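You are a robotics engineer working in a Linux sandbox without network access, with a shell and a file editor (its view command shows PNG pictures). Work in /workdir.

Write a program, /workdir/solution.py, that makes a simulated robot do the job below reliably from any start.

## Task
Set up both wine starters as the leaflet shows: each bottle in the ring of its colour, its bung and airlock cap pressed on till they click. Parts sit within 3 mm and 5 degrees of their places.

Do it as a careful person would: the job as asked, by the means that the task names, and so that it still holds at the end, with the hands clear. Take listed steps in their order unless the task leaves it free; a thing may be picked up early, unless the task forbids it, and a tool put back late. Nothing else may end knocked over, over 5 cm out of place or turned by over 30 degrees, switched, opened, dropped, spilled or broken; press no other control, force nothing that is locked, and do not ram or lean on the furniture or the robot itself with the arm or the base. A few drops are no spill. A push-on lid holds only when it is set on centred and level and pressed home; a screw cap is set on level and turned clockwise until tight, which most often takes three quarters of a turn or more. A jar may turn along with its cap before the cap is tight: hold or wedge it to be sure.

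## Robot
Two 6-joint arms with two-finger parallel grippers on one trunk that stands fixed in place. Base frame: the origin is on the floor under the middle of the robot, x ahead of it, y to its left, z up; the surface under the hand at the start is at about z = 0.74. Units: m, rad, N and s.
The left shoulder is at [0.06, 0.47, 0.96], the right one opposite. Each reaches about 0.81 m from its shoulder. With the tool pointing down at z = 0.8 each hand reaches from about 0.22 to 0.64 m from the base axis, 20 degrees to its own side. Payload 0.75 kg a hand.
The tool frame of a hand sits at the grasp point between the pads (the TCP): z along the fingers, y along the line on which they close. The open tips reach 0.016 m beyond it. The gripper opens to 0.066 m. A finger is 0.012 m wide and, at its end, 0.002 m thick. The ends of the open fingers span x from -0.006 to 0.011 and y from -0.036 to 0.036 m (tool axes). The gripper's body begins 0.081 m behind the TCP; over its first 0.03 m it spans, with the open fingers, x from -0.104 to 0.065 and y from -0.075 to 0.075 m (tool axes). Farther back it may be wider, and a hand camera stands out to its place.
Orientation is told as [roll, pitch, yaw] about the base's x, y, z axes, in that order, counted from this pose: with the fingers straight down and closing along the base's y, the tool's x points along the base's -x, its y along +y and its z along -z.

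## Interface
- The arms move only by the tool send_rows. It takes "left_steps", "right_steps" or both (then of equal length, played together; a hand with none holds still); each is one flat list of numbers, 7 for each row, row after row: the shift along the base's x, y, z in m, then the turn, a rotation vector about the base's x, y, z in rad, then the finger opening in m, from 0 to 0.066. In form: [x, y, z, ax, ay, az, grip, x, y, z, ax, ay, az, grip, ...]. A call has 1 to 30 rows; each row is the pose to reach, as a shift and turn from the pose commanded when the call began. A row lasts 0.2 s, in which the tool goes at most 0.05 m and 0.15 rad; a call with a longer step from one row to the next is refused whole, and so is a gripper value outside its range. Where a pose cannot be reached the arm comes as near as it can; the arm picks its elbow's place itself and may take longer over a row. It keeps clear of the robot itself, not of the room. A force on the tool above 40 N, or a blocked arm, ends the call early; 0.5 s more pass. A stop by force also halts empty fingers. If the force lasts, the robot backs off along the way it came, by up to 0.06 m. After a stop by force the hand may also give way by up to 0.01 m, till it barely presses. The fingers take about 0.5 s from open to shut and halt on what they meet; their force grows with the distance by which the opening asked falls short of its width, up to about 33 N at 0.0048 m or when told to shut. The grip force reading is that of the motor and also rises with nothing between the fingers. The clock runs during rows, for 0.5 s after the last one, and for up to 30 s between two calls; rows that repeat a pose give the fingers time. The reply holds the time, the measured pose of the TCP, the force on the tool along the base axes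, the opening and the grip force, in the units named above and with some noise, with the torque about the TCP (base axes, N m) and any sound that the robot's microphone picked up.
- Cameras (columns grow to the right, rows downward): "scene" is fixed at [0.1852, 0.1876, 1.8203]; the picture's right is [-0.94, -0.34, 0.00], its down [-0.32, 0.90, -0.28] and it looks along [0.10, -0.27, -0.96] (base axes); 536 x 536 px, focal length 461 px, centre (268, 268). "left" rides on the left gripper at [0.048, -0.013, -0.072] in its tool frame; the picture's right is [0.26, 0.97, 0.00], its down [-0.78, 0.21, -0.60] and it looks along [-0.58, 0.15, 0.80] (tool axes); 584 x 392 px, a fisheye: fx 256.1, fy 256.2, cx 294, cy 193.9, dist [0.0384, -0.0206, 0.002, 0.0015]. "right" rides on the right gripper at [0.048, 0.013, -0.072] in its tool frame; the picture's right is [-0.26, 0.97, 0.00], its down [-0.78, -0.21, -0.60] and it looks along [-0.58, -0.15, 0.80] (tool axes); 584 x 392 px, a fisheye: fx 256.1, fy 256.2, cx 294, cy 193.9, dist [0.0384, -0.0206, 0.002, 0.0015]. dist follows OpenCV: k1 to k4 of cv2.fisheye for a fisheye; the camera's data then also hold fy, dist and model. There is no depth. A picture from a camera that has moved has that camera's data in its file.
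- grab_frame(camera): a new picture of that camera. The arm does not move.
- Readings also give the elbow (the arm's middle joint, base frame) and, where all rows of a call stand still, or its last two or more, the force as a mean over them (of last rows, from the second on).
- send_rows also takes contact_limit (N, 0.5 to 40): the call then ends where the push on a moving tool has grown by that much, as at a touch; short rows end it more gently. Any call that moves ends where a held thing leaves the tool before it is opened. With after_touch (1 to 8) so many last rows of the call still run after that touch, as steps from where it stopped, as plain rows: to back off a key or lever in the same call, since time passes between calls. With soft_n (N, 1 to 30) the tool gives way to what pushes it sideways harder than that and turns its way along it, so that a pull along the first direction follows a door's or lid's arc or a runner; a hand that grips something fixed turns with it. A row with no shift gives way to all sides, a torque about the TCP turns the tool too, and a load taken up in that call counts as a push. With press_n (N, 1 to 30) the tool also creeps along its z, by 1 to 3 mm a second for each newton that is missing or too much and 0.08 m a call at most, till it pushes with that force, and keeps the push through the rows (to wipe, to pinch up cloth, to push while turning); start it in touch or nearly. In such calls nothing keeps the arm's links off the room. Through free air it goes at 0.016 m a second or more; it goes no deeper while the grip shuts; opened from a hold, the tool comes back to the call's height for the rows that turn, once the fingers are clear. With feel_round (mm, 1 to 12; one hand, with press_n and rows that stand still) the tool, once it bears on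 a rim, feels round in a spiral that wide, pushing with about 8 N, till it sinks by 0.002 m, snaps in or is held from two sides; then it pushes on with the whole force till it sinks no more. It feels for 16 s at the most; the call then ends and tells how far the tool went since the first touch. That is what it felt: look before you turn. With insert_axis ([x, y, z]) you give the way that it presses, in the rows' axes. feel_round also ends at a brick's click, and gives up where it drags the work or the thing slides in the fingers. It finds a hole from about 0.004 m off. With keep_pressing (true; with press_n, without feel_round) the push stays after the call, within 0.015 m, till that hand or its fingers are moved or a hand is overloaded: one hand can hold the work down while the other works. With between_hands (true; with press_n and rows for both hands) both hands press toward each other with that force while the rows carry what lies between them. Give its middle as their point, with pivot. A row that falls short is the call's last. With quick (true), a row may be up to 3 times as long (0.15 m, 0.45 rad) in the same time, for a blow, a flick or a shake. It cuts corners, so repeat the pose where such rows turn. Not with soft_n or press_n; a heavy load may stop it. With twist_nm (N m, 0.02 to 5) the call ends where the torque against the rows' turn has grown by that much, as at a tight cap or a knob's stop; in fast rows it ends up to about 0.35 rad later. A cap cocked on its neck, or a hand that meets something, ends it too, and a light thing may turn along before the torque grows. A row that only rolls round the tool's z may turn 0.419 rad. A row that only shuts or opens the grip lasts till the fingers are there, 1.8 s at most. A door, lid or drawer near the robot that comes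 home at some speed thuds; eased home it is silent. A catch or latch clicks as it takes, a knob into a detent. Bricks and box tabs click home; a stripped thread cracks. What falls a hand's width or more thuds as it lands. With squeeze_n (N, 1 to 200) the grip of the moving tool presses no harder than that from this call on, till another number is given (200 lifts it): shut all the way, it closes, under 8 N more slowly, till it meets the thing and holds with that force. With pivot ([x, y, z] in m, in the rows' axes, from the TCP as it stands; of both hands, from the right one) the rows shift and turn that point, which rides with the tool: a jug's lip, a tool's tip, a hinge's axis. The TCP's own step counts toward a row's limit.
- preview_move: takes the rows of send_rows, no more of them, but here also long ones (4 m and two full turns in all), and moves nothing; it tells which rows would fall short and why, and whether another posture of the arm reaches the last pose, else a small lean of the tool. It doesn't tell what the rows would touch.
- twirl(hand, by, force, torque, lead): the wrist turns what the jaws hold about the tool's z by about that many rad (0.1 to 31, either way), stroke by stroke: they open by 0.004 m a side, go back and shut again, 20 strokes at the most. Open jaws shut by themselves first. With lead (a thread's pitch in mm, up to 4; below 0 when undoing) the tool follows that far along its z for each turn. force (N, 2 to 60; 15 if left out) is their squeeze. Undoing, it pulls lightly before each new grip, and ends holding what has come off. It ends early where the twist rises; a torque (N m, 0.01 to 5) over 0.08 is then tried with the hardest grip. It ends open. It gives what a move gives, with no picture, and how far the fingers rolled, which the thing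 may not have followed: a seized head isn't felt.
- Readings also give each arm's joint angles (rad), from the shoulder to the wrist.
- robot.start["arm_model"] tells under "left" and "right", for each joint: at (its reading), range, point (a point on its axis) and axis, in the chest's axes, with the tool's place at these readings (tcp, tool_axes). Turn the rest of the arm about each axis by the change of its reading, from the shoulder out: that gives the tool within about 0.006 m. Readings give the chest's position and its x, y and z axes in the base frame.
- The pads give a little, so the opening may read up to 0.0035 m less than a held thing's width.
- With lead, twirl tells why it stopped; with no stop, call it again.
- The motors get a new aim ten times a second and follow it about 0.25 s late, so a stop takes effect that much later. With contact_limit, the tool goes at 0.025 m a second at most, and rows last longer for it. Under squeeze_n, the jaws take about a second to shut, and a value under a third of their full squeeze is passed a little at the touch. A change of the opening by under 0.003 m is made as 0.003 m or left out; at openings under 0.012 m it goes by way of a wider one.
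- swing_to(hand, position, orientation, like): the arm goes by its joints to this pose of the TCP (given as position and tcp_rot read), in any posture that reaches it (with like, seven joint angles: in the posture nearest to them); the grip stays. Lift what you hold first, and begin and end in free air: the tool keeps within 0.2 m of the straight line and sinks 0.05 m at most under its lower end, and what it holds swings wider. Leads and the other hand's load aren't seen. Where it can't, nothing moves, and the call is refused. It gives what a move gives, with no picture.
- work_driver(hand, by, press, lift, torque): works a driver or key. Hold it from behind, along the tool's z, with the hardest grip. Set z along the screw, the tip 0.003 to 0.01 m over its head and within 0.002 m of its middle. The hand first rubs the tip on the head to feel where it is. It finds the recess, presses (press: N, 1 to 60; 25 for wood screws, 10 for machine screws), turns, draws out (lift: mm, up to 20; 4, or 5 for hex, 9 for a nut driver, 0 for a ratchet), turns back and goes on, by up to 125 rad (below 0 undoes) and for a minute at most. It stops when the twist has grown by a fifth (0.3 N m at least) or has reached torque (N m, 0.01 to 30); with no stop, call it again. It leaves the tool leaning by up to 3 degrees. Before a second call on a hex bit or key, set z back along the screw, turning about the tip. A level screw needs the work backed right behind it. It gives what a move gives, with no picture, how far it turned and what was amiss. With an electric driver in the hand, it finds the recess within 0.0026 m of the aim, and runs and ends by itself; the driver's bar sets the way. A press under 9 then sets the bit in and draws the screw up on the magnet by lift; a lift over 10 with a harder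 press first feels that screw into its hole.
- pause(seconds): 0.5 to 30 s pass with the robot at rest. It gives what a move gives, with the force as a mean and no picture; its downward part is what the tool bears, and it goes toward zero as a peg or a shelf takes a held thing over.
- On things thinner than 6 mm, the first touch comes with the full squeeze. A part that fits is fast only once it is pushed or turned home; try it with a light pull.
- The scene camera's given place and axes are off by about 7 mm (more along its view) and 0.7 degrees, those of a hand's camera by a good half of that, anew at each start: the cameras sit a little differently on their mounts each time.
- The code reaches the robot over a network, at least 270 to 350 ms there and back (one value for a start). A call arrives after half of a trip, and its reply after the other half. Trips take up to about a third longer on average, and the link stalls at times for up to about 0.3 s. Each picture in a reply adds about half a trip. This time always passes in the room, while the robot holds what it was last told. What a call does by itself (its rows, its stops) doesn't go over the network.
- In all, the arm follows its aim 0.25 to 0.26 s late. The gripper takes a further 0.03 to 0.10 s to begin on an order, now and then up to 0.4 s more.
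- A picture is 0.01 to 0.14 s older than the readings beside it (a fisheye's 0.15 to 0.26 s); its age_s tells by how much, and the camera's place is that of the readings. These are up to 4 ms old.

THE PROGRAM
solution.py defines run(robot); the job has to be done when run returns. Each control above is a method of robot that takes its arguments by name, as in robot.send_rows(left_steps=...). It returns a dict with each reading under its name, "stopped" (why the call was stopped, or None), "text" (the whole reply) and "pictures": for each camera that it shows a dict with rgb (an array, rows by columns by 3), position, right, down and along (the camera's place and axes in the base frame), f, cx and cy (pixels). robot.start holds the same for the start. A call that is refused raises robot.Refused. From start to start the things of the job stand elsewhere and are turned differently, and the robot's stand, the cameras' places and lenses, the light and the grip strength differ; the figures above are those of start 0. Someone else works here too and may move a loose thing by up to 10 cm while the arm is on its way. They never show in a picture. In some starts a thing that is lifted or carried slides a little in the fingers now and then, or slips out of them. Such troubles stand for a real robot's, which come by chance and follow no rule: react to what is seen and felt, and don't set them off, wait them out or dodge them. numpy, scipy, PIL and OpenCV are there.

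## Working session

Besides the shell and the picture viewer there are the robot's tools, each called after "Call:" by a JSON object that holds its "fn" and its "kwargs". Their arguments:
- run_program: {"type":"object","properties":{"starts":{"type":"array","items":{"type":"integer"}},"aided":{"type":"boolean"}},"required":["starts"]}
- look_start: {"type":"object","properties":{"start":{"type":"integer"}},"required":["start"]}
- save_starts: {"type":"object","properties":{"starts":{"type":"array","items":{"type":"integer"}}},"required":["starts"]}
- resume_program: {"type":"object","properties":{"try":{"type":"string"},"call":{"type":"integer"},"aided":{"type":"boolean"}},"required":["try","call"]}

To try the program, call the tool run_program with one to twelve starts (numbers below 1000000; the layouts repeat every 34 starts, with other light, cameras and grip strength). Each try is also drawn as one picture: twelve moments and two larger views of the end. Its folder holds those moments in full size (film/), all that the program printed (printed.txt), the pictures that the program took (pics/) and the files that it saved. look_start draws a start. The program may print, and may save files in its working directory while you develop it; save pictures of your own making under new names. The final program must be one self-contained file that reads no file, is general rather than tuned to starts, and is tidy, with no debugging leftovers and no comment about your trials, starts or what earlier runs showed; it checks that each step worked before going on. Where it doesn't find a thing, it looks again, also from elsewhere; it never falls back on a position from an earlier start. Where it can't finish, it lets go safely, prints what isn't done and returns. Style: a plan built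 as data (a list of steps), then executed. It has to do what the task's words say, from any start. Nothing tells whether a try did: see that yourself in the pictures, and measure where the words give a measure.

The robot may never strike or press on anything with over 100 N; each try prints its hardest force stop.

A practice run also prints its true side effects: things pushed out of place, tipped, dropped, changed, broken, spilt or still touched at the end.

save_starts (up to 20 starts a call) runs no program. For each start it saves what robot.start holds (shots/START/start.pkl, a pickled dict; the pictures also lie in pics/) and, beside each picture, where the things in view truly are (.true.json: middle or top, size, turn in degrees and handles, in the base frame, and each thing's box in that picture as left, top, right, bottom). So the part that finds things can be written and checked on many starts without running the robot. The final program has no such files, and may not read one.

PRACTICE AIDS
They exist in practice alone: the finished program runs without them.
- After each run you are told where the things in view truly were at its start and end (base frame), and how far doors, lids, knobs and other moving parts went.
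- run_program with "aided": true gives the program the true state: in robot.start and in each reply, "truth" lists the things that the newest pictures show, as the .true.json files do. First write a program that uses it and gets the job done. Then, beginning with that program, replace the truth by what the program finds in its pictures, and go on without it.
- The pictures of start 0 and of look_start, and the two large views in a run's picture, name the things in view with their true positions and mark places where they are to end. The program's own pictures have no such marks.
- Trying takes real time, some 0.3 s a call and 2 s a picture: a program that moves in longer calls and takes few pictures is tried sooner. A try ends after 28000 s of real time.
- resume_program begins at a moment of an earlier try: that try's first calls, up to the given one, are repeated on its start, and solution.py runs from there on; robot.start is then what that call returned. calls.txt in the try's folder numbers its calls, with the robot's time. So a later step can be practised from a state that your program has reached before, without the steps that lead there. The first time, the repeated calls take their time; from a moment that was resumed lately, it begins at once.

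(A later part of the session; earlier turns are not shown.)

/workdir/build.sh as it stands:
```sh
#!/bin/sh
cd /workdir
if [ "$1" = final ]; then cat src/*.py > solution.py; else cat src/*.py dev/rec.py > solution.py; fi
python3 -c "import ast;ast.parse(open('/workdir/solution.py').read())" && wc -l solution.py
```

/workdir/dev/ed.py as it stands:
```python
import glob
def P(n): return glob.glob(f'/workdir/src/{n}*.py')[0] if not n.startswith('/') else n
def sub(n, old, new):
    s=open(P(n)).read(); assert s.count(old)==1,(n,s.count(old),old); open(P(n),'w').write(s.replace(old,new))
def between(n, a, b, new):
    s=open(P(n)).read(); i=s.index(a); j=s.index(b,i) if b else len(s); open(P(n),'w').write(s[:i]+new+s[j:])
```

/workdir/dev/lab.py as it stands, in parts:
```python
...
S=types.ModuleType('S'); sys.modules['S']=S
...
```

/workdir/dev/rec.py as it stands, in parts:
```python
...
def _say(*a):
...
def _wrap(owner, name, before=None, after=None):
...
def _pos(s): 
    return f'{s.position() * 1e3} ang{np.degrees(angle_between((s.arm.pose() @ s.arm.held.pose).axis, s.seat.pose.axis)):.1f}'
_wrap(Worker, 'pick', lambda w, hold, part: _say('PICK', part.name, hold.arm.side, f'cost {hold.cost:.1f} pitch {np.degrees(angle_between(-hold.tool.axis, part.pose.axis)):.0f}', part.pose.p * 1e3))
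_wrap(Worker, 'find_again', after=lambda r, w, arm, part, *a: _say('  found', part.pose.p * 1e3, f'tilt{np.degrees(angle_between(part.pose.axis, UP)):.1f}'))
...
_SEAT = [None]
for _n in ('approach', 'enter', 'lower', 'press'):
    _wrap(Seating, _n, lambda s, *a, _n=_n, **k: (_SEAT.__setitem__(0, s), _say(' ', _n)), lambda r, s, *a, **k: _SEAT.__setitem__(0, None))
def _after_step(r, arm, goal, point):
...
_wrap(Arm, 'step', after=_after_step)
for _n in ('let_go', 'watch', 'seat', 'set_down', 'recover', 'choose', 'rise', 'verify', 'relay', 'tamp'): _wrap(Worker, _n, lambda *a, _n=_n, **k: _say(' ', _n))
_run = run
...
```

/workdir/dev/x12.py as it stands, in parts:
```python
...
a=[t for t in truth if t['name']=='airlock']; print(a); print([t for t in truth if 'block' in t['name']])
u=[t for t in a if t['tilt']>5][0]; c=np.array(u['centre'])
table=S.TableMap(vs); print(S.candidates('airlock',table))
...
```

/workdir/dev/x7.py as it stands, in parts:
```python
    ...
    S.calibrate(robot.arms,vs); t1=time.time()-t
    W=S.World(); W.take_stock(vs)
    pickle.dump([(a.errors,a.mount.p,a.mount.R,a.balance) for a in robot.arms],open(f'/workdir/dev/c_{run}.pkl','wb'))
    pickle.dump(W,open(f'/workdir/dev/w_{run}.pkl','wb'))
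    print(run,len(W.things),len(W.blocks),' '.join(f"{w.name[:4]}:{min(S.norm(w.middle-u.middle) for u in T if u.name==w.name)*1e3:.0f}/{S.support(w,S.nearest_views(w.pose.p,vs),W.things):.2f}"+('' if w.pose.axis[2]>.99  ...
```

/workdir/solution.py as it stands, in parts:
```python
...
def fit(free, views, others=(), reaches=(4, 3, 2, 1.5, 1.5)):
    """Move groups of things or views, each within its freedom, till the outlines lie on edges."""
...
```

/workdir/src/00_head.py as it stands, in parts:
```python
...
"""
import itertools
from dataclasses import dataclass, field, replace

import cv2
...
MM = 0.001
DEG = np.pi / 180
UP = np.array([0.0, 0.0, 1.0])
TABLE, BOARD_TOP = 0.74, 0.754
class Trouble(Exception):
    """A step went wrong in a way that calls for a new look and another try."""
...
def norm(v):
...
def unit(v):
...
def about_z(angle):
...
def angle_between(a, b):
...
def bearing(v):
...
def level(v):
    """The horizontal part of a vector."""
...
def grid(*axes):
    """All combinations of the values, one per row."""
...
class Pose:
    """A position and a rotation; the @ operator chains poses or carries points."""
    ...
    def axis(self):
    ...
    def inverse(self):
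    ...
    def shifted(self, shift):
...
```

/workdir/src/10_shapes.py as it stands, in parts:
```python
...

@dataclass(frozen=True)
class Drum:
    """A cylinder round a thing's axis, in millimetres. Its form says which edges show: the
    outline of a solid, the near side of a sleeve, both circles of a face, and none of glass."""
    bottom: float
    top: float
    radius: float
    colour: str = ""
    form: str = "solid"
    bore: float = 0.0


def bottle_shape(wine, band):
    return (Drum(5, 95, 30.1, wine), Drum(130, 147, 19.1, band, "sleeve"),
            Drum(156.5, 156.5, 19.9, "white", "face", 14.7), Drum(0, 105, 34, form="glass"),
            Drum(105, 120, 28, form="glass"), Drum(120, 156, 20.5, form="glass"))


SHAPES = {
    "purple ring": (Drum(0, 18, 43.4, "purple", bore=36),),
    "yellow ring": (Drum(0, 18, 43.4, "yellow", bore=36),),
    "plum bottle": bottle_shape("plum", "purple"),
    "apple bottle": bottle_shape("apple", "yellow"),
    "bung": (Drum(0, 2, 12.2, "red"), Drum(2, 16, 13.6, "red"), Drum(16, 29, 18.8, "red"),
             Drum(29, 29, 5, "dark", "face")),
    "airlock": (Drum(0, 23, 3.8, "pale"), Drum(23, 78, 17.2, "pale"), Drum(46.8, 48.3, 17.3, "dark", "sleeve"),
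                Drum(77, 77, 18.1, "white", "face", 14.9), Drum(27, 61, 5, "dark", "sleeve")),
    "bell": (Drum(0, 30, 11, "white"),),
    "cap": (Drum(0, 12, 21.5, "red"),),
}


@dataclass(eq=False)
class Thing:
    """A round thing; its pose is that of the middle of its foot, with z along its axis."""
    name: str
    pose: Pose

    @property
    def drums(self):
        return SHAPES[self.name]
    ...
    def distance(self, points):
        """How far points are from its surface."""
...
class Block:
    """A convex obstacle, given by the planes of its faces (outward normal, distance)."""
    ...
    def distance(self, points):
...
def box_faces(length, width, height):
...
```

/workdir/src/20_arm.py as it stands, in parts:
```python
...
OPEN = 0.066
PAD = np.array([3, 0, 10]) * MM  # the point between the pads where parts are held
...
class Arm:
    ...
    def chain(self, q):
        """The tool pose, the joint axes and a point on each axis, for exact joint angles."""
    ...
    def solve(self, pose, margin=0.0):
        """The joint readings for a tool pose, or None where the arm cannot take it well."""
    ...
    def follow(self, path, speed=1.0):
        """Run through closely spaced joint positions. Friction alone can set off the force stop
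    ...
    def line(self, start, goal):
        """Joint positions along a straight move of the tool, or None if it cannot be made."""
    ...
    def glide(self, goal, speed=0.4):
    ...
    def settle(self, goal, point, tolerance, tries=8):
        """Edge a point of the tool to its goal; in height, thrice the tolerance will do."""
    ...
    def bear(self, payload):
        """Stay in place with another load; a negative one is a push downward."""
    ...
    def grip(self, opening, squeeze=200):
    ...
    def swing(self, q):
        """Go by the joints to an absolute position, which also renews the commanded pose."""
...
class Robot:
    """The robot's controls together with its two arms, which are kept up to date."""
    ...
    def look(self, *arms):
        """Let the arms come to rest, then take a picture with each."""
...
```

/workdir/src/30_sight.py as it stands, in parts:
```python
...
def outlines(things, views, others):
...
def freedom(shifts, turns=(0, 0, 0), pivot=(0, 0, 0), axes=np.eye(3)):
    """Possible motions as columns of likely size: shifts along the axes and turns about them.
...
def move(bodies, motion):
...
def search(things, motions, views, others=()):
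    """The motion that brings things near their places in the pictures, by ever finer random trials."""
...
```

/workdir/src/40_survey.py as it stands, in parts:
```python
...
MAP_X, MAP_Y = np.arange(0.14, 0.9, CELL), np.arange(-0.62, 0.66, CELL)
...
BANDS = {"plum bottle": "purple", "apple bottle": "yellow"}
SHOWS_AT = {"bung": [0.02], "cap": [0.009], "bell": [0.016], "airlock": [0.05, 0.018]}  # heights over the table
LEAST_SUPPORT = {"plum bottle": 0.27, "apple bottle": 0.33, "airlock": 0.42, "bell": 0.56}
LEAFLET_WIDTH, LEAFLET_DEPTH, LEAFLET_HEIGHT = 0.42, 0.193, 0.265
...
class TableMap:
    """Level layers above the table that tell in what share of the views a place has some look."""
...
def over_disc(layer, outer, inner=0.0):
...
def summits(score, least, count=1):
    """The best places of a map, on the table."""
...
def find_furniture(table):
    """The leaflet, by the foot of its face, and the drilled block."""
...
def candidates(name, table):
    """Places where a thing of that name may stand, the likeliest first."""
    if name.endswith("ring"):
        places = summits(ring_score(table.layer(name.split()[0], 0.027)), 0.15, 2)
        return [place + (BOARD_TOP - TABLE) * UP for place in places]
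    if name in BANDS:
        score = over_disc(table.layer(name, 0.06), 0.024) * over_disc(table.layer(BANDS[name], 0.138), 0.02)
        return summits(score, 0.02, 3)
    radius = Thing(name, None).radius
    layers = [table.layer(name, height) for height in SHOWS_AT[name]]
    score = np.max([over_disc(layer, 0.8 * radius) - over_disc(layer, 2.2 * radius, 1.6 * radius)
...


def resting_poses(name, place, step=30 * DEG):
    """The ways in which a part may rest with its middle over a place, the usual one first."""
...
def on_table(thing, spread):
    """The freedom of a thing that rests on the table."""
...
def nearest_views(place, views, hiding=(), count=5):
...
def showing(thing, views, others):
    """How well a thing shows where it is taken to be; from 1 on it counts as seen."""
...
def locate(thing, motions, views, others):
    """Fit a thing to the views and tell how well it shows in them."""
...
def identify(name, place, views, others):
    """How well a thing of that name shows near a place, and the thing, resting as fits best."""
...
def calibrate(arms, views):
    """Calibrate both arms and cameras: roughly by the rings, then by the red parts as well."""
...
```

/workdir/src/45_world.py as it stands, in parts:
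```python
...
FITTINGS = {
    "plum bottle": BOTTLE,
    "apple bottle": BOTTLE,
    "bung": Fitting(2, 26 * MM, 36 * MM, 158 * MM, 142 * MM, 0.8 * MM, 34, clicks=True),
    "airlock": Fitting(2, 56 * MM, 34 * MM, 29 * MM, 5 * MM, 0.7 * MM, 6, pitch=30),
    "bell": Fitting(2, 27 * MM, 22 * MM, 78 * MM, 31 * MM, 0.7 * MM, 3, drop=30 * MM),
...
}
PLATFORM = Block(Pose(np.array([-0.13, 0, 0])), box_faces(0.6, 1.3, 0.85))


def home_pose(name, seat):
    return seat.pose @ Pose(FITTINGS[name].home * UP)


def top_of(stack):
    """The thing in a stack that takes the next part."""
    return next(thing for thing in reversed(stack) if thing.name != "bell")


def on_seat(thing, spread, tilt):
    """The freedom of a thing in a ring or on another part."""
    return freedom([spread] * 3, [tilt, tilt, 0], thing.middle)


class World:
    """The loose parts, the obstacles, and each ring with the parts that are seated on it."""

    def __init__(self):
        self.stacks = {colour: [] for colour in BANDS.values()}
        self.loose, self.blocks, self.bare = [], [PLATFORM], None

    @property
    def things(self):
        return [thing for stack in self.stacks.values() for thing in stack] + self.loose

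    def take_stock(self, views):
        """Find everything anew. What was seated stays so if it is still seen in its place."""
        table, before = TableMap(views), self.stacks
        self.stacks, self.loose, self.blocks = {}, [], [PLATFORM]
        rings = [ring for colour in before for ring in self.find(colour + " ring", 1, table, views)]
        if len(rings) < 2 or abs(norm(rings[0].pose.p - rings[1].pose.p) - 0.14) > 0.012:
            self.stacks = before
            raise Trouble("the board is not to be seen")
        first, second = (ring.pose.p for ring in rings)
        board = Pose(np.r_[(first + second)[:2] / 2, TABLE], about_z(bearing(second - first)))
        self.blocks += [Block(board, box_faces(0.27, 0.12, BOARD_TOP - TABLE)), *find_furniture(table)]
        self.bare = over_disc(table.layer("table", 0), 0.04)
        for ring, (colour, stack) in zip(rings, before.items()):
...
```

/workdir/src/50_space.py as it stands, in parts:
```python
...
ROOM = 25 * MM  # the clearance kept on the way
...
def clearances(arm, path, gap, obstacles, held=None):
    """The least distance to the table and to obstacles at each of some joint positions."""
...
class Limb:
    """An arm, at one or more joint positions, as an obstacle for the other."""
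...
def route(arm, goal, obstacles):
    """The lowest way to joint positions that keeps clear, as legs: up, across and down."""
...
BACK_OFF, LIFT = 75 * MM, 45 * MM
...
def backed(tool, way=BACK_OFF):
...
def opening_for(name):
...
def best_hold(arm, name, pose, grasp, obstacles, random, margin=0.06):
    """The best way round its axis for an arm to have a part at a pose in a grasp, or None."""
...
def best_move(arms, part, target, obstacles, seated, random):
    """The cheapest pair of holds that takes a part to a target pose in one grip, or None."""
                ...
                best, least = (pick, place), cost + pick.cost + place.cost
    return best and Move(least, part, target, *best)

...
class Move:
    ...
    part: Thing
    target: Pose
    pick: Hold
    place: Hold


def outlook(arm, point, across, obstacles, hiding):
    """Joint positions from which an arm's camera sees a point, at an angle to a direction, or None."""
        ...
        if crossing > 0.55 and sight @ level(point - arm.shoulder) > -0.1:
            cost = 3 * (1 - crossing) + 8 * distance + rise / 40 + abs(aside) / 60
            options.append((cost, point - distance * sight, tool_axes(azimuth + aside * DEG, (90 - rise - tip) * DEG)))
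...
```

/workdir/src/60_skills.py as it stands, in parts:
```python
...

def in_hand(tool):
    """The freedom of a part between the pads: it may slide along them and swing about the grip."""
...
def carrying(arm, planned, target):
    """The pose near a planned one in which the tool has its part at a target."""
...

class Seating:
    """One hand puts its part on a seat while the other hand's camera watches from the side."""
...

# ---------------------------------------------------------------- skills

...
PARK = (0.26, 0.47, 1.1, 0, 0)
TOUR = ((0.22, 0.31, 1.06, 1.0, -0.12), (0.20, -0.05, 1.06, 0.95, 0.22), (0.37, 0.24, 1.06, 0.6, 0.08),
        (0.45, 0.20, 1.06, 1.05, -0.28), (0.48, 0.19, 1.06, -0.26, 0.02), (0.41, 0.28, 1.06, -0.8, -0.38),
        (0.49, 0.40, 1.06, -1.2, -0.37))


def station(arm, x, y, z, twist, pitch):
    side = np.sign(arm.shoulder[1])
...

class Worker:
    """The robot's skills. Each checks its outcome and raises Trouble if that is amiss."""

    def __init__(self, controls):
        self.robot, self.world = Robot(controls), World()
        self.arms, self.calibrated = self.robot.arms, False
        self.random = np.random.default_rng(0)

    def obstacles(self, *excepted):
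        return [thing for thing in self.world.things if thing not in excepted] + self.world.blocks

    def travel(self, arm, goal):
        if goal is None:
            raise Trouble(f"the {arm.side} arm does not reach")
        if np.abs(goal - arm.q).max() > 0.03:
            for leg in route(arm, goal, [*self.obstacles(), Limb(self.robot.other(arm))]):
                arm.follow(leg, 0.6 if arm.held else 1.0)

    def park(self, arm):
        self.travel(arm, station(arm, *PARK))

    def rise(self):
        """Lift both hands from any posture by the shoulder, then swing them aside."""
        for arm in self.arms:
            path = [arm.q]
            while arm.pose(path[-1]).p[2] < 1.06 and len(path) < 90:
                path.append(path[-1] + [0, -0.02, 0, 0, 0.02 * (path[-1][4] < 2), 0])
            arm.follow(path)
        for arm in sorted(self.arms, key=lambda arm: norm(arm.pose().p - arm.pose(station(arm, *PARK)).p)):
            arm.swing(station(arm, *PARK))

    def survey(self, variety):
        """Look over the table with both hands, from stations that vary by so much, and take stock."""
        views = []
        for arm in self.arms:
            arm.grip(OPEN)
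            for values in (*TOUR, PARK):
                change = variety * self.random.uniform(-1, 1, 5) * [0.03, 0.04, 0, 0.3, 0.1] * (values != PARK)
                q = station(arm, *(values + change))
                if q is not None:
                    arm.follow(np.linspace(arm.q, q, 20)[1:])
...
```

View /workdir/v/m.png

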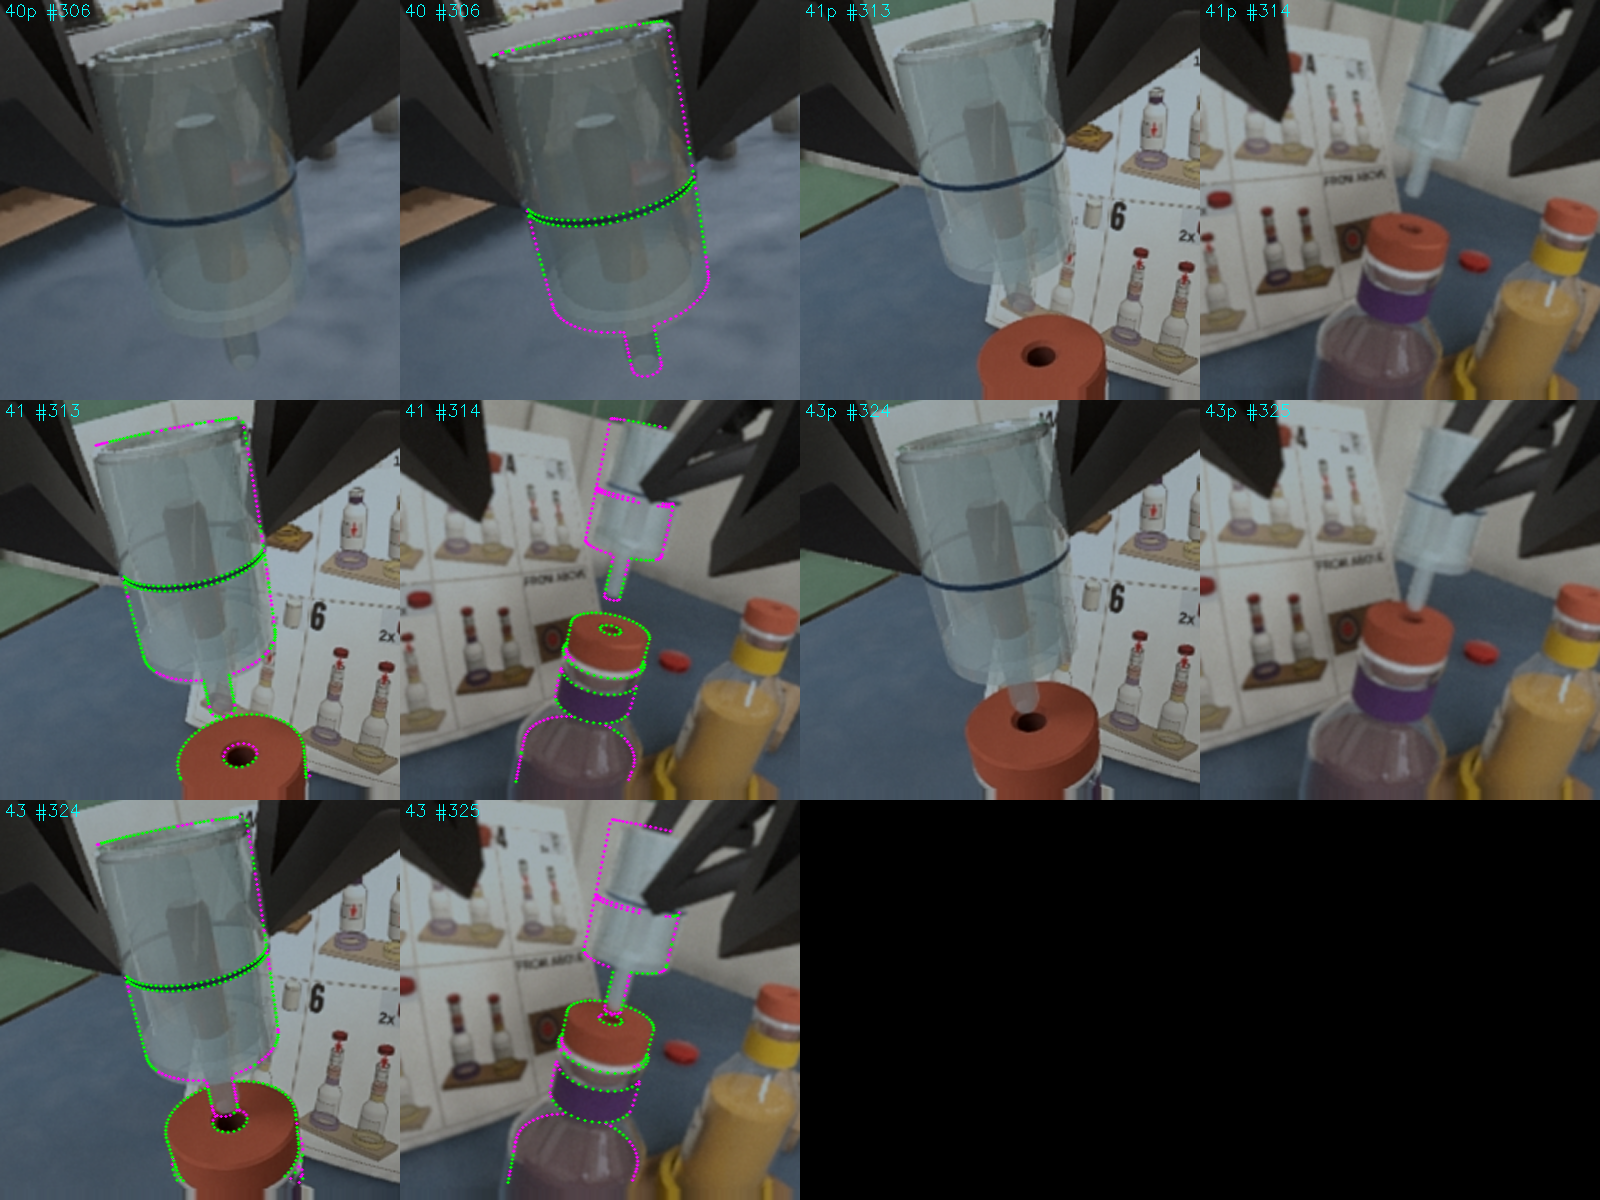

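```bash
cd /workdir/dev && sed -i "s/t\['tilt'\]>5/t['tilt']>2/" x12.py && python3 x12.py
```

```text
[{'name': 'airlock', 'centre': [0.609, -0.42, 0.783], 'size': [0.035, 0.035, 0.078], 'yaw': -19.0, 'tilt': 4, 'foot_top_z': [0.742, 0.823]}, {'name': 'airlock', 'centre': [0.53, -0.216, 0.779], 'size': [0.035, 0.035, 0.078], 'yaw': 142.0, 'tilt': 0, 'foot_top_z': [0.74, 0.818]}]
[{'name': 'drilled block', 'centre': [0.576, -0.364, 0.754], 'size': [0.12, 0.056, 0.028], 'yaw': -91.0, 'tilt': 0, 'foot_top_z': [0.74, 0.768]}]
[array([ 0.53, -0.22,  0.74]), array([ 0.63, -0.45,  0.74])]
[ 0.63 -0.45  0.74] 0.7286823501673122 [ 0.62 -0.44  0.78] [ 0.   -0.01 -1.  ] [np.float64(0.46200000000000047), np.float64(0.25090192792191296), np.float64(0.13141095261216137), np.float64(0.04249451415327535)]
```

View /workdir/v/m.png

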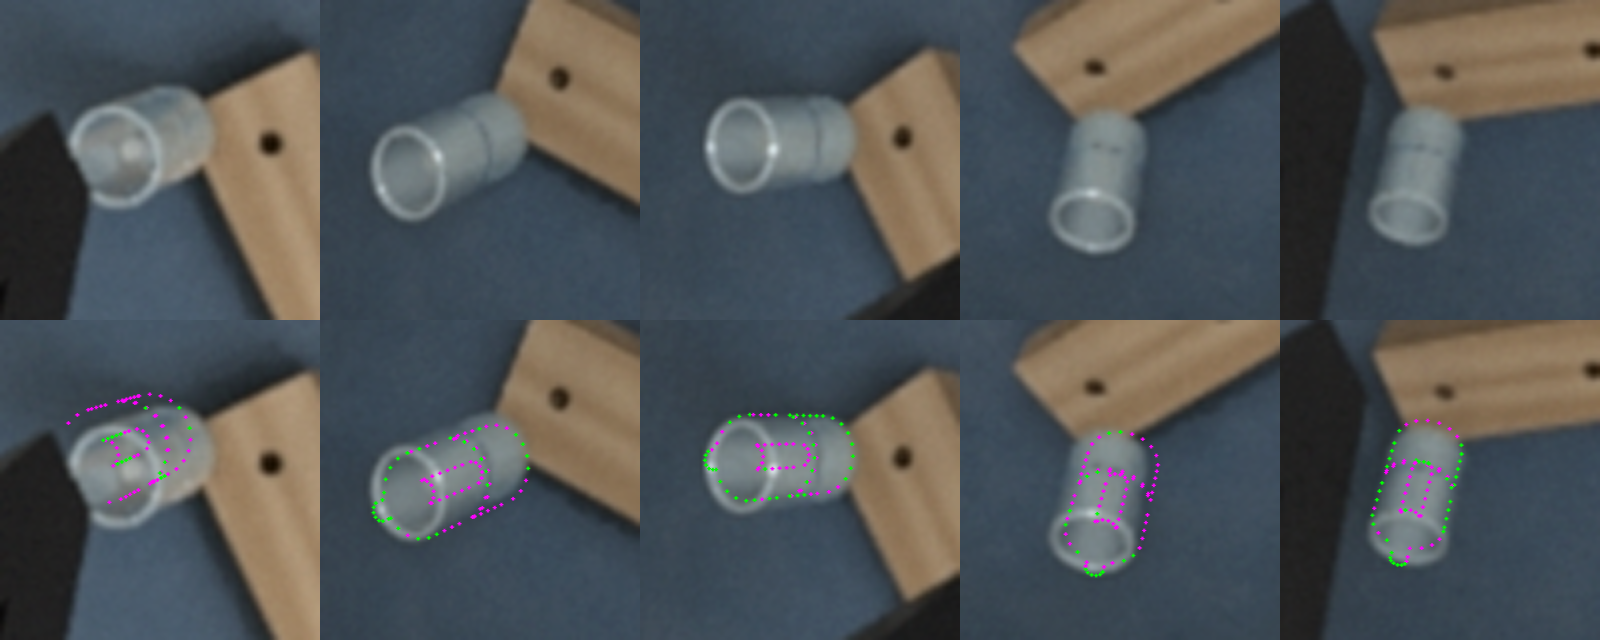

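```bash
cd /workdir/dev && cp -r ../src /workdir/src_bak1 && cat > /tmp/e.py <<'EOF'
import sys; sys.path.insert(0,'/workdir/dev')
from ed import *
sub('00','import itertools\n','import itertools\nfrom collections import Counter\n')
between('40','''    radius = Thing(name, None).radius
    layers =''','def resting_poses','''    radius, places = Thing(name, None).radius, []
    on_bare = 0.3 + over_disc(table.layer("table", 0), 0.04, 0.025)
    for layer in (table.layer(name, height) for height in SHOWS_AT[name]):
        score = over_disc(layer, 0.8 * radius) - over_disc(layer, 2.2 * radius, 1.6 * radius)
        places += summits(score * on_bare, 0.1, 6)
    return places


''')
sub('40','LEAST_SUPPORT = {"plum bottle": 0.27, "apple bottle": 0.33, "airlock": 0.42, "bell": 0.56}','LEAST_SUPPORT = {"plum bottle": 0.35, "apple bottle": 0.35, "airlock": 0.39, "bell": 0.56}')
between('45','PLATFORM = ',None,'''PLATFORM = Block(Pose(np.array([-0.13, 0, 0])), box_faces(0.6, 1.3, 0.85))


def home_pose(name, seat):
    return seat.pose @ Pose(FITTINGS[name].home * UP)


def top_of(stack):
    """The thing in a stack that takes the next part."""
    return next(thing for thing in reversed(stack) if thing.name != "bell")


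def next_for(stack):
    """The name of the part that a stack needs next, or None."""
    bottle = next(name for name, colour in BANDS.items() if stack[0].name.startswith(colour))
    return (bottle, "bung", "airlock", "bell", "cap", None)[len(stack) - 1]


def at_home(part, seat):
    proper = Thing(part.name, home_pose(part.name, seat))
    return norm(part.middle - proper.middle) < 3 * MM and angle_between(part.pose.axis, proper.pose.axis) < 4 * DEG


def entered(part, stack):
    """Whether a part is the one that a stack needs and has its foot in the seat."""
    foot = top_of(stack).pose.inverse() @ part.pose.p
    return part.name == next_for(stack) and norm(level(foot)) < 5 * MM and foot[2] < FITTINGS[part.name].rim - 2 * MM


def on_seat(thing, spread, tilt):
    """The freedom of a thing in a ring or on another part."""
    return freedom([spread] * 3, [tilt, tilt, 0], thing.middle)


class World:
    """The loose parts, the obstacles, and each ring with the parts that are seated on it."""

    def __init__(self):
        self.stacks = {colour: [] for colour in BANDS.values()}
        self.loose, self.board, self.furniture, self.bare = [], None, [], None

    @property
    def things(self):
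        return [thing for stack in self.stacks.values() for thing in stack] + self.loose

    def obstacles(self, *excepted):
        everything = (*self.things, PLATFORM, self.board, *self.furniture)
        return [each for each in everything if each is not None and each not in excepted]

    def missing(self, name):
        return FITTINGS[name].count - sum(thing.name == name for thing in self.things)

    def take_stock(self, views):
        """Find everything anew. What was seated stays so while it is seen in its place."""
        table, fresh = TableMap(views), World()
        fresh.furniture, fresh.bare = find_furniture(table), over_disc(table.layer("table", 0), 0.04)
        rings = [ring for colour in self.stacks for ring in fresh.find(colour + " ring", 1, table, views)]
        if len(rings) < 2 or abs(norm(rings[0].pose.p - rings[1].pose.p) - 0.14) > 0.012:
            raise Trouble("the board is not to be seen")
        first, second = (ring.pose.p for ring in rings)
        board = Pose(np.r_[(first + second)[:2] / 2, TABLE], about_z(bearing(second - first)))
        fresh.board = Block(board, box_faces(0.27, 0.12, BOARD_TOP - TABLE))
        for ring, (colour, stack) in zip(rings, self.stacks.items()):
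            fresh.stacks[colour] = standing([ring], len(stack), views)
        for name in FITTINGS:
            fresh.loose += fresh.find(name, fresh.missing(name), table, views)
        for stack in fresh.stacks.values():
            fresh.look_on_top(stack, views)
        return fresh

    def find(self, name, count, table, views):
        """Up to so many things of a name, those that show best."""
        found = []
        for place in candidates(name, table) if count else ():
            if self.board and self.board.distance(place + 7 * MM * UP) < 0:
                place = level(place) + BOARD_TOP * UP
            near = nearest_views(place, views, self.furniture)
            taken = [*self.things, *self.furniture, *(thing for shown, thing in found if shown > 1.4)]
            wanted = sum(shown > 1.4 for shown, _ in found) < count
            if wanted and len(near) > 1 and all(other.distance(place + 0.03 * UP) > 0.004 for other in taken):
                shown, thing = identify(name, place, near, self.things)
                rivals = [pair for pair in found if shown > 1 and norm(pair[1].middle - thing.middle) < 2 * thing.radius]
                if shown > max([1, *(other for other, _ in rivals)]):
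                    found = [pair for pair in found if pair not in rivals] + [(shown, thing)]
        return [thing for _, thing in sorted(found, key=lambda pair: -pair[0])[:count]]

    def look_on_top(self, stack, views):
        """Look for a missing part on the stack that needs it, where it may have come to rest."""
        name, seat = next_for(stack), top_of(stack)
        if name and self.missing(name):
            parts = [Thing(name, seat.pose @ Pose(height * UP)) for height in (FITTINGS[name].home, FITTINGS[name].rim)]
            near = nearest_views(parts[0].middle, views, count=7)
            shown = [locate(part, on_seat(part, 3 * MM, 4 * DEG), near, self.hiding(part)) for part in parts]
            if max(shown) > 1:
                self.loose.append(parts[np.argmax(shown)])

    def hiding(self, part):
        """The things that can hide a part; the bell shows through the airlock."""
        return [thing for thing in self.things if (part.name, thing.name) != ("bell", "airlock")]

    def free_places(self):
        """Places on the bare table with room round them."""
        places = grid(MAP_X[::10], MAP_Y[::10], [TABLE])
        free = (self.bare[::10, ::10].ravel() > 0.6) & (np.abs(places[:, 0] - 0.42) < 0.19)
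        for other in self.obstacles():
            free &= other.distance(places + 0.01 * UP) > 0.055
        return places[free]


def standing(stack, length, views):
    """Build a stack up from its ring to a length, as far as the views show its parts."""
    while len(stack) < length:
        part = Thing(next_for(stack), home_pose(next_for(stack), top_of(stack)))
        near, motions = nearest_views(part.middle, views, count=7), on_seat(part, 2 * MM, 0.4 * DEG)
        if len(stack) == 1:
            shown = locate(part, motions, near, stack)
        else:
            shown = 1 if part.name == "bell" else locate(replace(part), motions, near, stack)
        if shown < 0.6:
            break
        stack.append(part)
    return stack


''')

between('60','class Seating:','# ---------------------------------------------------------------- skills','''class Lowering:
    """A hand lowers its part to a target on the table."""

    def __init__(self, hold, target):
        self.arm, self.planned, self.target = hold.arm, hold.tool, target
        self.robot, self.name = self.arm.robot, self.arm.held.name
        self.fitting, self.clicks = FITTINGS[self.name], self.robot.clicks

    @property
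    def foot(self):
        return self.arm.held.pose.p

    def position(self):
        """Where the part's foot is, counted from its target."""
        return self.arm.pose() @ self.foot - self.target.p

    def goal(self, height):
        """The tool pose that has the part's foot at a height."""
        return carrying(self.arm, self.planned, self.target.shifted(height * UP))

    def press(self, end, limit):
        """Go down toward a height, pushing harder at each stall, till a click or a limit of force."""
        arm, bias = self.arm, self.arm.bias
        force, height = 0, self.position()[2]
        while force <= limit and self.robot.clicks == self.clicks and norm(arm.force) < HARDEST:
            arm.payload = self.fitting.weight - force
            arm.step(self.goal(max(height - 4 * MM, end)), self.foot)
            force += 3 * (self.position()[2] > height - 1 * MM)
            height = min(height, self.position()[2])
        arm.bias = bias


class Seating(Lowering):
    """One hand puts its part on a seat while the other hand's camera watches from the side."""

    def __init__(self, hold, stack, world):
        super().__init__(hold, None)
        self.seat, self.world = top_of(stack), world
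        self.column = stack[1:] or stack[:1]  # the things that stand as one under the part
        self.offset = Pose(np.zeros(3))  # what the watching camera's reckoned pose is off by

    def position(self):
        """Where the part's foot is in the frame of the seat."""
        return self.seat.pose.inverse() @ (self.arm.pose() @ self.foot)

    def goal(self, height):
        return carrying(self.arm, self.planned, self.seat.pose @ Pose(height * UP))

    def measure(self, spread):
        """Fit the part, the column and the watching camera to a picture from each hand."""
        views = own, side = self.robot.look(self.arm, self.robot.other(self.arm))
        tool, seat, reckoned, shifts = self.arm.pose(), self.seat, side.pose, freedom([spread] * 3)
        side.pose = reckoned @ self.offset
        part = Thing(self.name, tool @ self.arm.held.pose)
        others, column = [*self.world.things, part], [thing for thing in self.column if thing.name != "bell"]
        move([part], search([part], in_hand(tool), [own]))
        anchors = [part]
        if sum(map(len, outlines(column, [own], others))) > 60:
            move(self.column, search(column, shifts, [own], others))
            anchors += column
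        move([side], -search(anchors, shifts, [side], others))
        move(self.column, search(column, shifts, views, others))
        fit([([part], in_hand(tool)), (self.column, on_seat(seat, spread, 0.4 * DEG)),
             ([side], freedom([spread] * 3, [0.3 * DEG] * 3, part.middle))], views, others)
        if min(showing(thing, views, others) for thing in (part, seat)) < 0.6:
            raise Trouble(f"the {self.name} and the {seat.name} do not show as they should")
        self.offset, self.arm.held.pose = reckoned.inverse() @ side.pose, tool.inverse() @ part.pose

    def approach(self):
        self.measure(5 * MM)
        self.arm.glide(self.goal(self.fitting.rim + 13 * MM), 0.25)
        self.measure(2 * MM)

    def enter(self):
        """Bring the foot past the rim; where it lands on the rim, lift it and aim again."""
        arm, rim, play = self.arm, self.fitting.rim, self.fitting.play
        for _ in range(8):
            arm.settle(self.goal(rim + 4 * MM), self.foot, 1.5 * play)
            self.measure(1.5 * MM)
            arm.settle(self.goal(rim + 3 * MM), self.foot, play)
            bias = arm.bias
            if self.sink():
                return
            arm.bias = bias
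            arm.glide(self.goal(rim + 7 * MM), 0.2)
        raise Trouble(f"the {self.name} does not go into the {self.seat.name}")

    def sink(self):
        """Go down in small steps and tell whether the foot got past the rim without stalling on it."""
        rim, stalls = self.fitting.rim, 0
        for _ in range(8):
            height = self.position()[2]
            if height < rim - 3 * MM or stalls == 3:
                break
            self.arm.step(self.goal(min(height, rim + 3 * MM) - 3.5 * MM), self.foot)
            stalls += height - 0.8 * MM < self.position()[2] < rim + 1.5 * MM
        return self.position()[2] < rim - 3 * MM

    def finish(self):
        """Press the part home, or bring it to the middle of where it is let go."""
        fitting = self.fitting
        if fitting.drop:
            self.arm.glide(self.goal(fitting.home + fitting.drop + 3 * MM), 0.15)
            self.arm.settle(self.goal(fitting.home + fitting.drop), self.foot, fitting.play)
        else:
            if fitting.clicks:
                self.arm.grip(0)
            self.press(fitting.home, fitting.force)

    def inspect(self, part):
        """See that a part that was let go sits at home."""
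        views = own, side = self.robot.look(self.arm, self.robot.other(self.arm))
        side.pose, part.pose = side.pose @ self.offset, home_pose(self.name, self.seat)
        others, shifts = self.world.hiding(part), freedom([2 * MM] * 3)
        for view in views:
            move([view], -search([*self.column, part], shifts, [view], others))
        fit([([part], on_seat(part, 1.5 * MM, 2 * DEG)), (self.column, on_seat(self.seat, 1.5 * MM, 0.4 * DEG)),
             ([own], freedom([2 * MM] * 3, [0.3 * DEG] * 3, part.middle))], views, others)
        if showing(part, views, others) < 0.6 or not at_home(part, self.seat):
            raise Trouble(f"the {self.name} does not sit right on the {self.seat.name}")


''')
sub('60','def in_hand(tool):','''HARDEST = 35  # the force reading at which pressing ends


def in_hand(tool):''')
between('60','class Worker:',None,'''class Worker:
    """The robot's skills. Each checks its outcome and raises Trouble if that is amiss."""

    def __init__(self, controls):
        self.robot, self.world = Robot(controls), World()
        self.arms, self.random = self.robot.arms, np.random.default_rng(0)
        self.variety = 0.0  # how much looks and holds differ from the usual ones, up to 1

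    def whim(self):
        return self.variety * self.random.uniform(0, 1.5)

    def travel(self, arm, goal):
        if goal is None:
            raise Trouble(f"the {arm.side} arm does not reach")
        if np.abs(goal - arm.q).max() > 0.03:
            for leg in route(arm, goal, [*self.world.obstacles(), Limb(self.robot.other(arm))]):
                arm.follow(leg, 0.6 if arm.held else 1.0)

    def park(self, arm):
        self.travel(arm, station(arm, *PARK))

    def rise(self):
        """Lift both hands from any posture by the shoulder, then swing them aside."""
        for arm in self.arms:
            path = [arm.q]
            while arm.pose(path[-1]).p[2] < 1.06 and len(path) < 90:
                path.append(path[-1] + [0, -0.02, 0, 0, 0.02 * (path[-1][4] < 2), 0])
            arm.follow(path)
        for arm in sorted(self.arms, key=lambda arm: norm(arm.pose().p - arm.pose(station(arm, *PARK)).p)):
            arm.swing(station(arm, *PARK))

    def withdraw(self):
        """Empty both hands safely and take them clear of the table."""
        for arm in sorted(self.arms, key=lambda arm: arm.held is not None):
            arm.payload = arm.held and FITTINGS[arm.held.name].weight or 0.0
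            if arm.held:
                self.put_away(arm)
            elif clearances(arm, [arm.q], arm.gap, self.world.things)[0] < ROOM:
                self.back_off(arm)
            try:
                self.park(arm)
            except Trouble:
                if not any(each.held for each in self.arms):
                    self.rise()

    def tour(self, variety):
        """Pictures of the table from both hands, from stations that vary by so much."""
        views = []
        for arm in self.arms:
            arm.grip(OPEN)
            for values in (*TOUR, PARK):
                change = variety * self.random.uniform(-1, 1, 5) * [0.03, 0.04, 0, 0.3, 0.1] * (values != PARK)
                q = station(arm, *(values + change))
                if q is not None:
                    arm.follow(np.linspace(arm.q, q, 20)[1:])
                    views += self.robot.look(arm)
        return views

    def survey(self):
        """Take stock with empty hands; look again from elsewhere if something is missing."""
        first = self.world.board is None
        self.rise() if first else self.withdraw()
        views = self.tour(self.variety)
        if first:
            calibrate(self.arms, views)
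        world = self.world.take_stock(views)
        if any(map(world.missing, FITTINGS)):
            world = self.world.take_stock(views + self.tour(1))
        self.world = world

    def find_again(self, arm, part, spread):
        motions = np.hstack([on_table(part, spread), freedom([0, 0, spread / 2])])
        if locate(part, motions, self.robot.look(arm), self.world.things) < 1:
            raise Trouble(f"the {part.name} is not where it was")

    def grips(self, arm):
        return abs(arm.gap - FITTINGS[arm.held.name].width) < 6 * MM

    def check_hold(self, arm):
        """See that the part is in the hand, and how it sits there."""
        name, views = arm.held.name, self.robot.look(arm)
        tool = arm.pose()
        part = Thing(name, tool @ arm.held.pose)
        if not self.grips(arm) or not any(locate(part, size * in_hand(tool), views, ()) > 0.8 for size in (1, 2.5)):
            raise Trouble(f"the {name} is not in the hand as it should be")
        arm.held.pose = tool.inverse() @ part.pose

    def grasp(self, hold, part):
        """Close in on a part, looking at each stage, and take hold of it."""
        arm, fitting = hold.arm, FITTINGS[part.name]
        grasp = part.pose.inverse() @ hold.tool
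        self.park(self.robot.other(arm))
        self.travel(arm, arm.solve(backed(hold.tool)))
        arm.grip(opening_for(part.name))
        for spread, way in ((6 * MM, BACK_OFF / 2), (3 * MM, 4 * MM)):
            self.find_again(arm, part, spread)
            arm.glide(backed(part.pose @ grasp, way), 0.3)
        self.find_again(arm, part, 2 * MM)
        arm.settle(part.pose @ grasp, PAD, fitting.play)
        arm.grip(0, fitting.squeeze)
        held = arm.pose().inverse() @ part.pose
        arm.held = Thing(part.name, held.shifted([0, -(held @ (fitting.grip * UP))[1], 0]))
        self.world.loose.remove(part)
        self.check_hold(arm)

    def pick(self, hold, part):
        arm = hold.arm
        self.grasp(hold, part)
        arm.payload = FITTINGS[part.name].weight
        arm.glide(arm.pose().shifted(LIFT * UP), 0.25)
        self.check_hold(arm)

    def back_off(self, arm):
        """Draw the hand back along its fingers, as far as the arm allows."""
        paths = (arm.line(arm.pose(), backed(arm.pose(), share * BACK_OFF)) for share in (1, 0.6, 0.3))
        arm.follow(next(filter(None, paths), [arm.q]), 0.3)

    def let_go(self, arm):
        """Open the hand and draw it back; returns the part where it was left."""
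        part = Thing(arm.held.name, arm.pose() @ arm.held.pose)
        arm.bear(0)
        arm.held = None
        self.world.loose.append(part)
        arm.grip(opening_for(part.name))
        self.back_off(arm)
        return part

    def set_down(self, hold, target):
        """Lower the held part till the table bears it, and let go."""
        arm, lowering = hold.arm, Lowering(hold, target)
        self.travel(arm, arm.solve(lowering.goal(LIFT)))
        arm.glide(lowering.goal(7 * MM), 0.25)
        arm.settle(lowering.goal(4 * MM), lowering.foot, 1 * MM)
        lowering.press(-4 * MM, 0 if not lowering.fitting.weight else 3)
        self.let_go(arm)

    def put_away(self, arm):
        """Empty a hand: let go of what is borne already, set anything else down on a free place."""
        part = Thing(arm.held.name, arm.pose() @ arm.held.pose)
        borne = (part.pose @ part.surface)[:, 2].min() < TABLE + 8 * MM
        if borne or not self.grips(arm) or any(entered(part, stack) for stack in self.world.stacks.values()):
            self.let_go(arm)
            return
        places = sorted(self.world.free_places(), key=lambda place: norm(place - part.pose.p))
        for target in itertools.chain(map(Pose, places), *(resting_poses(part.name, place) for place in places[:20])):
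            hold = best_hold(arm, part.name, target, arm.held.pose.inverse(), self.world.obstacles(), self.whim)
            if hold:
                self.set_down(hold, target)
                return
        raise Trouble(f"there is no place for the {part.name}")

    def watch(self, hold, seat):
        """Bring the free hand to where it sees the top of a seat across the other hand's view."""
        arm, helper = hold.arm, self.robot.other(hold.arm)
        point = seat.pose @ ((seat.height + (30 if arm.held.name in BANDS else 5) * MM) * UP)
        tools = (hold.tool, hold.tool.shifted(LIFT * UP), backed(hold.tool))
        busy = Limb(arm, arm.q, *(q for q in map(arm.solve, tools) if q is not None))
        hiding = [thing for thing in self.world.things if norm(level(thing.pose.p - point)) > 0.02]
        self.travel(helper, outlook(helper, point, unit(level(point - (hold.tool @ arm.mount).p)),
                                    [*self.world.obstacles(), busy], hiding + self.world.furniture, self.whim))

    def seat(self, arm, stack):
        """Put the held part on top of a stack."""
        name, seat = arm.held.name, top_of(stack)
        target = home_pose(name, seat).shifted(FITTINGS[name].drop * UP)
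        obstacles = self.world.obstacles(*stack[-2:])
        hold = best_hold(arm, name, target, arm.held.pose.inverse(), obstacles, self.whim, 0.03)
        if hold is None:
            raise Trouble(f"the {name} cannot be seated as it is held")
        self.travel(arm, arm.solve(hold.tool.shifted(LIFT * UP)))
        self.watch(hold, seat)
        seating = Seating(hold, stack, self.world)
        seating.approach()
        seating.enter()
        self.conclude(seating, stack)

    def reseat(self, part, stack):
        """Take a part that rests in its seat once more and press it home."""
        obstacles = self.world.obstacles(part, *stack[-2:])
        choice = best_move(self.arms, part, part.pose, (obstacles, obstacles), True, self.whim)
        if choice is None:
            raise Trouble(f"the {part.name} cannot be reached")
        self.grasp(choice.pick, part)
        self.watch(choice.pick, top_of(stack))
        seating = Seating(choice.pick, stack, self.world)
        seating.measure(3 * MM)
        self.conclude(seating, stack)

    def conclude(self, seating, stack):
        seating.finish()
        part = self.let_go(seating.arm)
        seating.inspect(part)
        if not self.has_clicked(part):
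            raise Trouble(f"the {part.name} has not clicked")
        self.accept(part, stack)
        self.park(self.robot.other(seating.arm))

    def has_clicked(self, part):
        """Whether a click was heard for a part, if it is one that needs it."""
        counted = sum(FITTINGS[each.name].clicks for stack in self.world.stacks.values() for each in stack[1:])
        return self.robot.clicks >= counted + FITTINGS[part.name].clicks or not FITTINGS[part.name].clicks

    def accept(self, part, stack):
        part.pose = home_pose(part.name, top_of(stack))
        self.world.loose.remove(part)
        stack.append(part)

    def choose(self, name, stack):
        """The move that takes a loose part to a stack or, failing a good one, nearer to it."""
        target = home_pose(name, top_of(stack)).shifted(FITTINGS[name].drop * UP)
        side = np.sign(2 * stack[0].pose.p[1] - sum(each[0].pose.p[1] for each in self.world.stacks.values()))
        parts = sorted((part for part in self.world.loose if part.name == name), key=lambda part: -side * part.pose.p[1])
        options = []
        for rank, part in enumerate(parts):
            obstacles = self.world.obstacles(part), self.world.obstacles(part, *stack[-2:])
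            direct = best_move(self.arms, part, target, obstacles, True, self.whim)
            options += [(direct.cost + 2 * rank, direct)] if direct else []
            if min((cost for cost, _ in options), default=np.inf) < AWKWARD:
                break
            options += [(cost + 2 * rank, first) for cost, first in self.relays(part, target, obstacles)]
        if not options:
            raise Trouble(f"no {name} is in sight and in reach")
        return min(options, key=lambda option: option[0])[1]

    def relays(self, part, target, obstacles):
        """Moves that set a part down where it can be taken on to a target, with the cost of both."""
        def remoteness(place):
            return max(norm(place - arm.shoulder) for arm in self.arms)

        for place in sorted(self.world.free_places(), key=remoteness)[:24]:
            poses = list(resting_poses(part.name, place, 45 * DEG))
            for pose in poses[2:] if part.pose.axis[2] < -0.5 else poses[:1]:
                second = best_move(self.arms, Thing(part.name, pose), target, obstacles, True, self.whim)
                first = second and best_move(self.arms, part, pose, obstacles[:1] * 2, False, self.whim)
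                if first:
                    yield first.cost + second.cost + AWKWARD, first

    def advance(self, name, stack):
        """Do the next thing that brings a part of that name onto a stack."""
        part = next((part for part in self.world.loose if entered(part, stack)), None)
        if part and at_home(part, top_of(stack)) and self.has_clicked(part):
            self.accept(part, stack)
        elif part:
            self.reseat(part, stack)
        else:
            choice = self.choose(name, stack)
            self.pick(choice.pick, choice.part)
            if choice.seats:
                self.seat(choice.pick.arm, stack)
            else:
                self.set_down(choice.place, choice.target)


''')
sub('60','''def station(arm''','''AWKWARD = 3.5  # the cost from which a part is rather set down and taken anew


def station(arm''')
sub('60','''-1.2, -0.37))


AWKWARD''','''-1.2, -0.37))
AWKWARD''')
sub('50','return best and Move(least, part, target, *best)','return best and Move(least, part, target, seated, *best)')
sub('50','    target: Pose\n','    target: Pose\n    seats: bool\n')
sub('50','def outlook(arm, point, across, obstacles, hiding):','def outlook(arm, point, across, obstacles, hiding, random):')
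sub('50','+ rise / 40 + abs(aside) / 60','+ rise / 40 + abs(aside) / 60 + random()')
between('70','@dataclass',None,'''@dataclass(frozen=True)
class Step:
    """A part that is to be seated on what stands in the ring of a colour."""
    part: str
    ring: str

    def done(self, world):
        return any(thing.name == self.part for thing in world.stacks[self.ring])

    def __str__(self):
        return f"{self.part} at the {self.ring} ring"


PLAN = [
    Step("plum bottle", "purple"), Step("apple bottle", "yellow"),
    Step("bung", "purple"), Step("bung", "yellow"),
    Step("airlock", "purple"), Step("airlock", "yellow"),
    Step("bell", "purple"), Step("bell", "yellow"),
    Step("cap", "purple"), Step("cap", "yellow"),
]
TRIES = 9  # for each step


def run(controls):
    worker, tries, sure = Worker(controls), Counter(), False

    def undone():
        return [step for step in PLAN if not step.done(worker.world)]

    while undone() and tries[undone()[0]] < TRIES:
        step = undone()[0]
        worker.variety = min(tries[step] / 3, 1)
        tries[step] += 1
        try:
            if not sure:
                worker.survey()
                sure = True
            if step == undone()[0]:
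                worker.advance(step.part, worker.world.stacks[step.ring])
        except (Trouble, controls.Refused) as trouble:
            print(f"Trouble with the {step}: {trouble}")
            sure = False
    for _ in range(3):
        try:
            worker.withdraw()
            break
        except (Trouble, controls.Refused) as trouble:
            print(f"Trouble in clearing the hands: {trouble}")
    print("Not done: " + "; ".join(map(str, undone())) if undone() else "Both wine starters are set up.")
''')
sub('/workdir/dev/rec.py',"_wrap(Worker, 'pick', lambda","_wrap(Worker, 'grasp', lambda")
sub('/workdir/dev/rec.py',"for _n in ('approach', 'enter', 'lower', 'press'):\n    _wrap(Seating, _n,","for _n in ('approach', 'enter', 'finish', 'press'):\n    _wrap(Lowering if _n == 'press' else Seating, _n,")
sub('/workdir/dev/rec.py',"""f'{s.position() * 1e3} ang{np.degrees(angle_between((s.arm.pose() @ s.arm.held.pose).axis, s.seat.pose.axis)):.1f}'""","""f'{s.position() * 1e3} ang{np.degrees(angle_between((s.arm.pose() @ s.arm.held.pose).axis, (s.target or s.seat.pose).axis)):.1f}'""")
sub('/workdir/dev/rec.py',"'recover', 'choose', 'rise', 'verify', 'relay', 'tamp'): _wrap(Worker, _n, lambda *a, _n=_n, **k: _say(' ', _n))","""'withdraw', 'choose', 'rise', 'put_away', 'reseat', 'accept', 'tour'): _wrap(Worker, _n, lambda *a, _n=_n, **k: _say(' ', _n))
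_wrap(Worker, 'advance'); _wrap(Worker, 'conclude')
def _home(part, seat):
    m = home_pose(part.name, seat).inverse() @ part.pose
    _say('  home?', part.name, (m @ (part.height / 2 * UP) - part.height / 2 * UP) * 1e3, f'tilt{np.degrees(angle_between(m.axis, UP)):.1f}')
_wrap(_G, 'at_home', _home); _wrap(Seating, 'inspect')
_wrap(Worker, 'choose', after=lambda r, *a: _say('  move cost', f'{r.cost:.1f}', 'seats' if r.seats else f'RELAY to {r.target.p * 1e3}'))""")
sub('/workdir/dev/x7.py','W=S.World(); W.take_stock(vs)','W=S.World().take_stock(vs)')
sub('/workdir/dev/x7.py','len(W.blocks)','len(W.furniture)')
EOF
python3 /tmp/e.py; python3 x7.py 013_start6 013_start0 012_start3 | cut -c1-260; ../build.sh
```

```text
013_start6 12 2 purp:8/0.96 yell:5/0.84 plum:8/0.76 appl:7/0.64 bung:6/0.95 bung:6/0.91 airl:7/0.65 airl:10/0.60 bell:3/0.81 bell:5/0.86 cap:7/0.98 cap:3/0.91 3.8 15.4
013_start0 12 2 purp:4/0.96 yell:4/0.87 plum:7/0.74 appl:5/0.70 bung:7/0.98 bung:3/0.97 airl:4/0.71 airl:6/0.56/z-0.03 bell:5/0.95 bell:4/0.88 cap:5/0.95 cap:6/0.88 3.8 11.4
012_start3 12 2 purp:5/0.92 yell:6/0.88 plum:5/0.80 appl:4/0.71 bung:6/0.94 bung:5/0.93 airl:5/0.65 airl:4/0.58 bell:4/0.92 bell:5/0.87 cap:3/1.00 cap:5/0.90 3.4 9.1
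1876 solution.py
```

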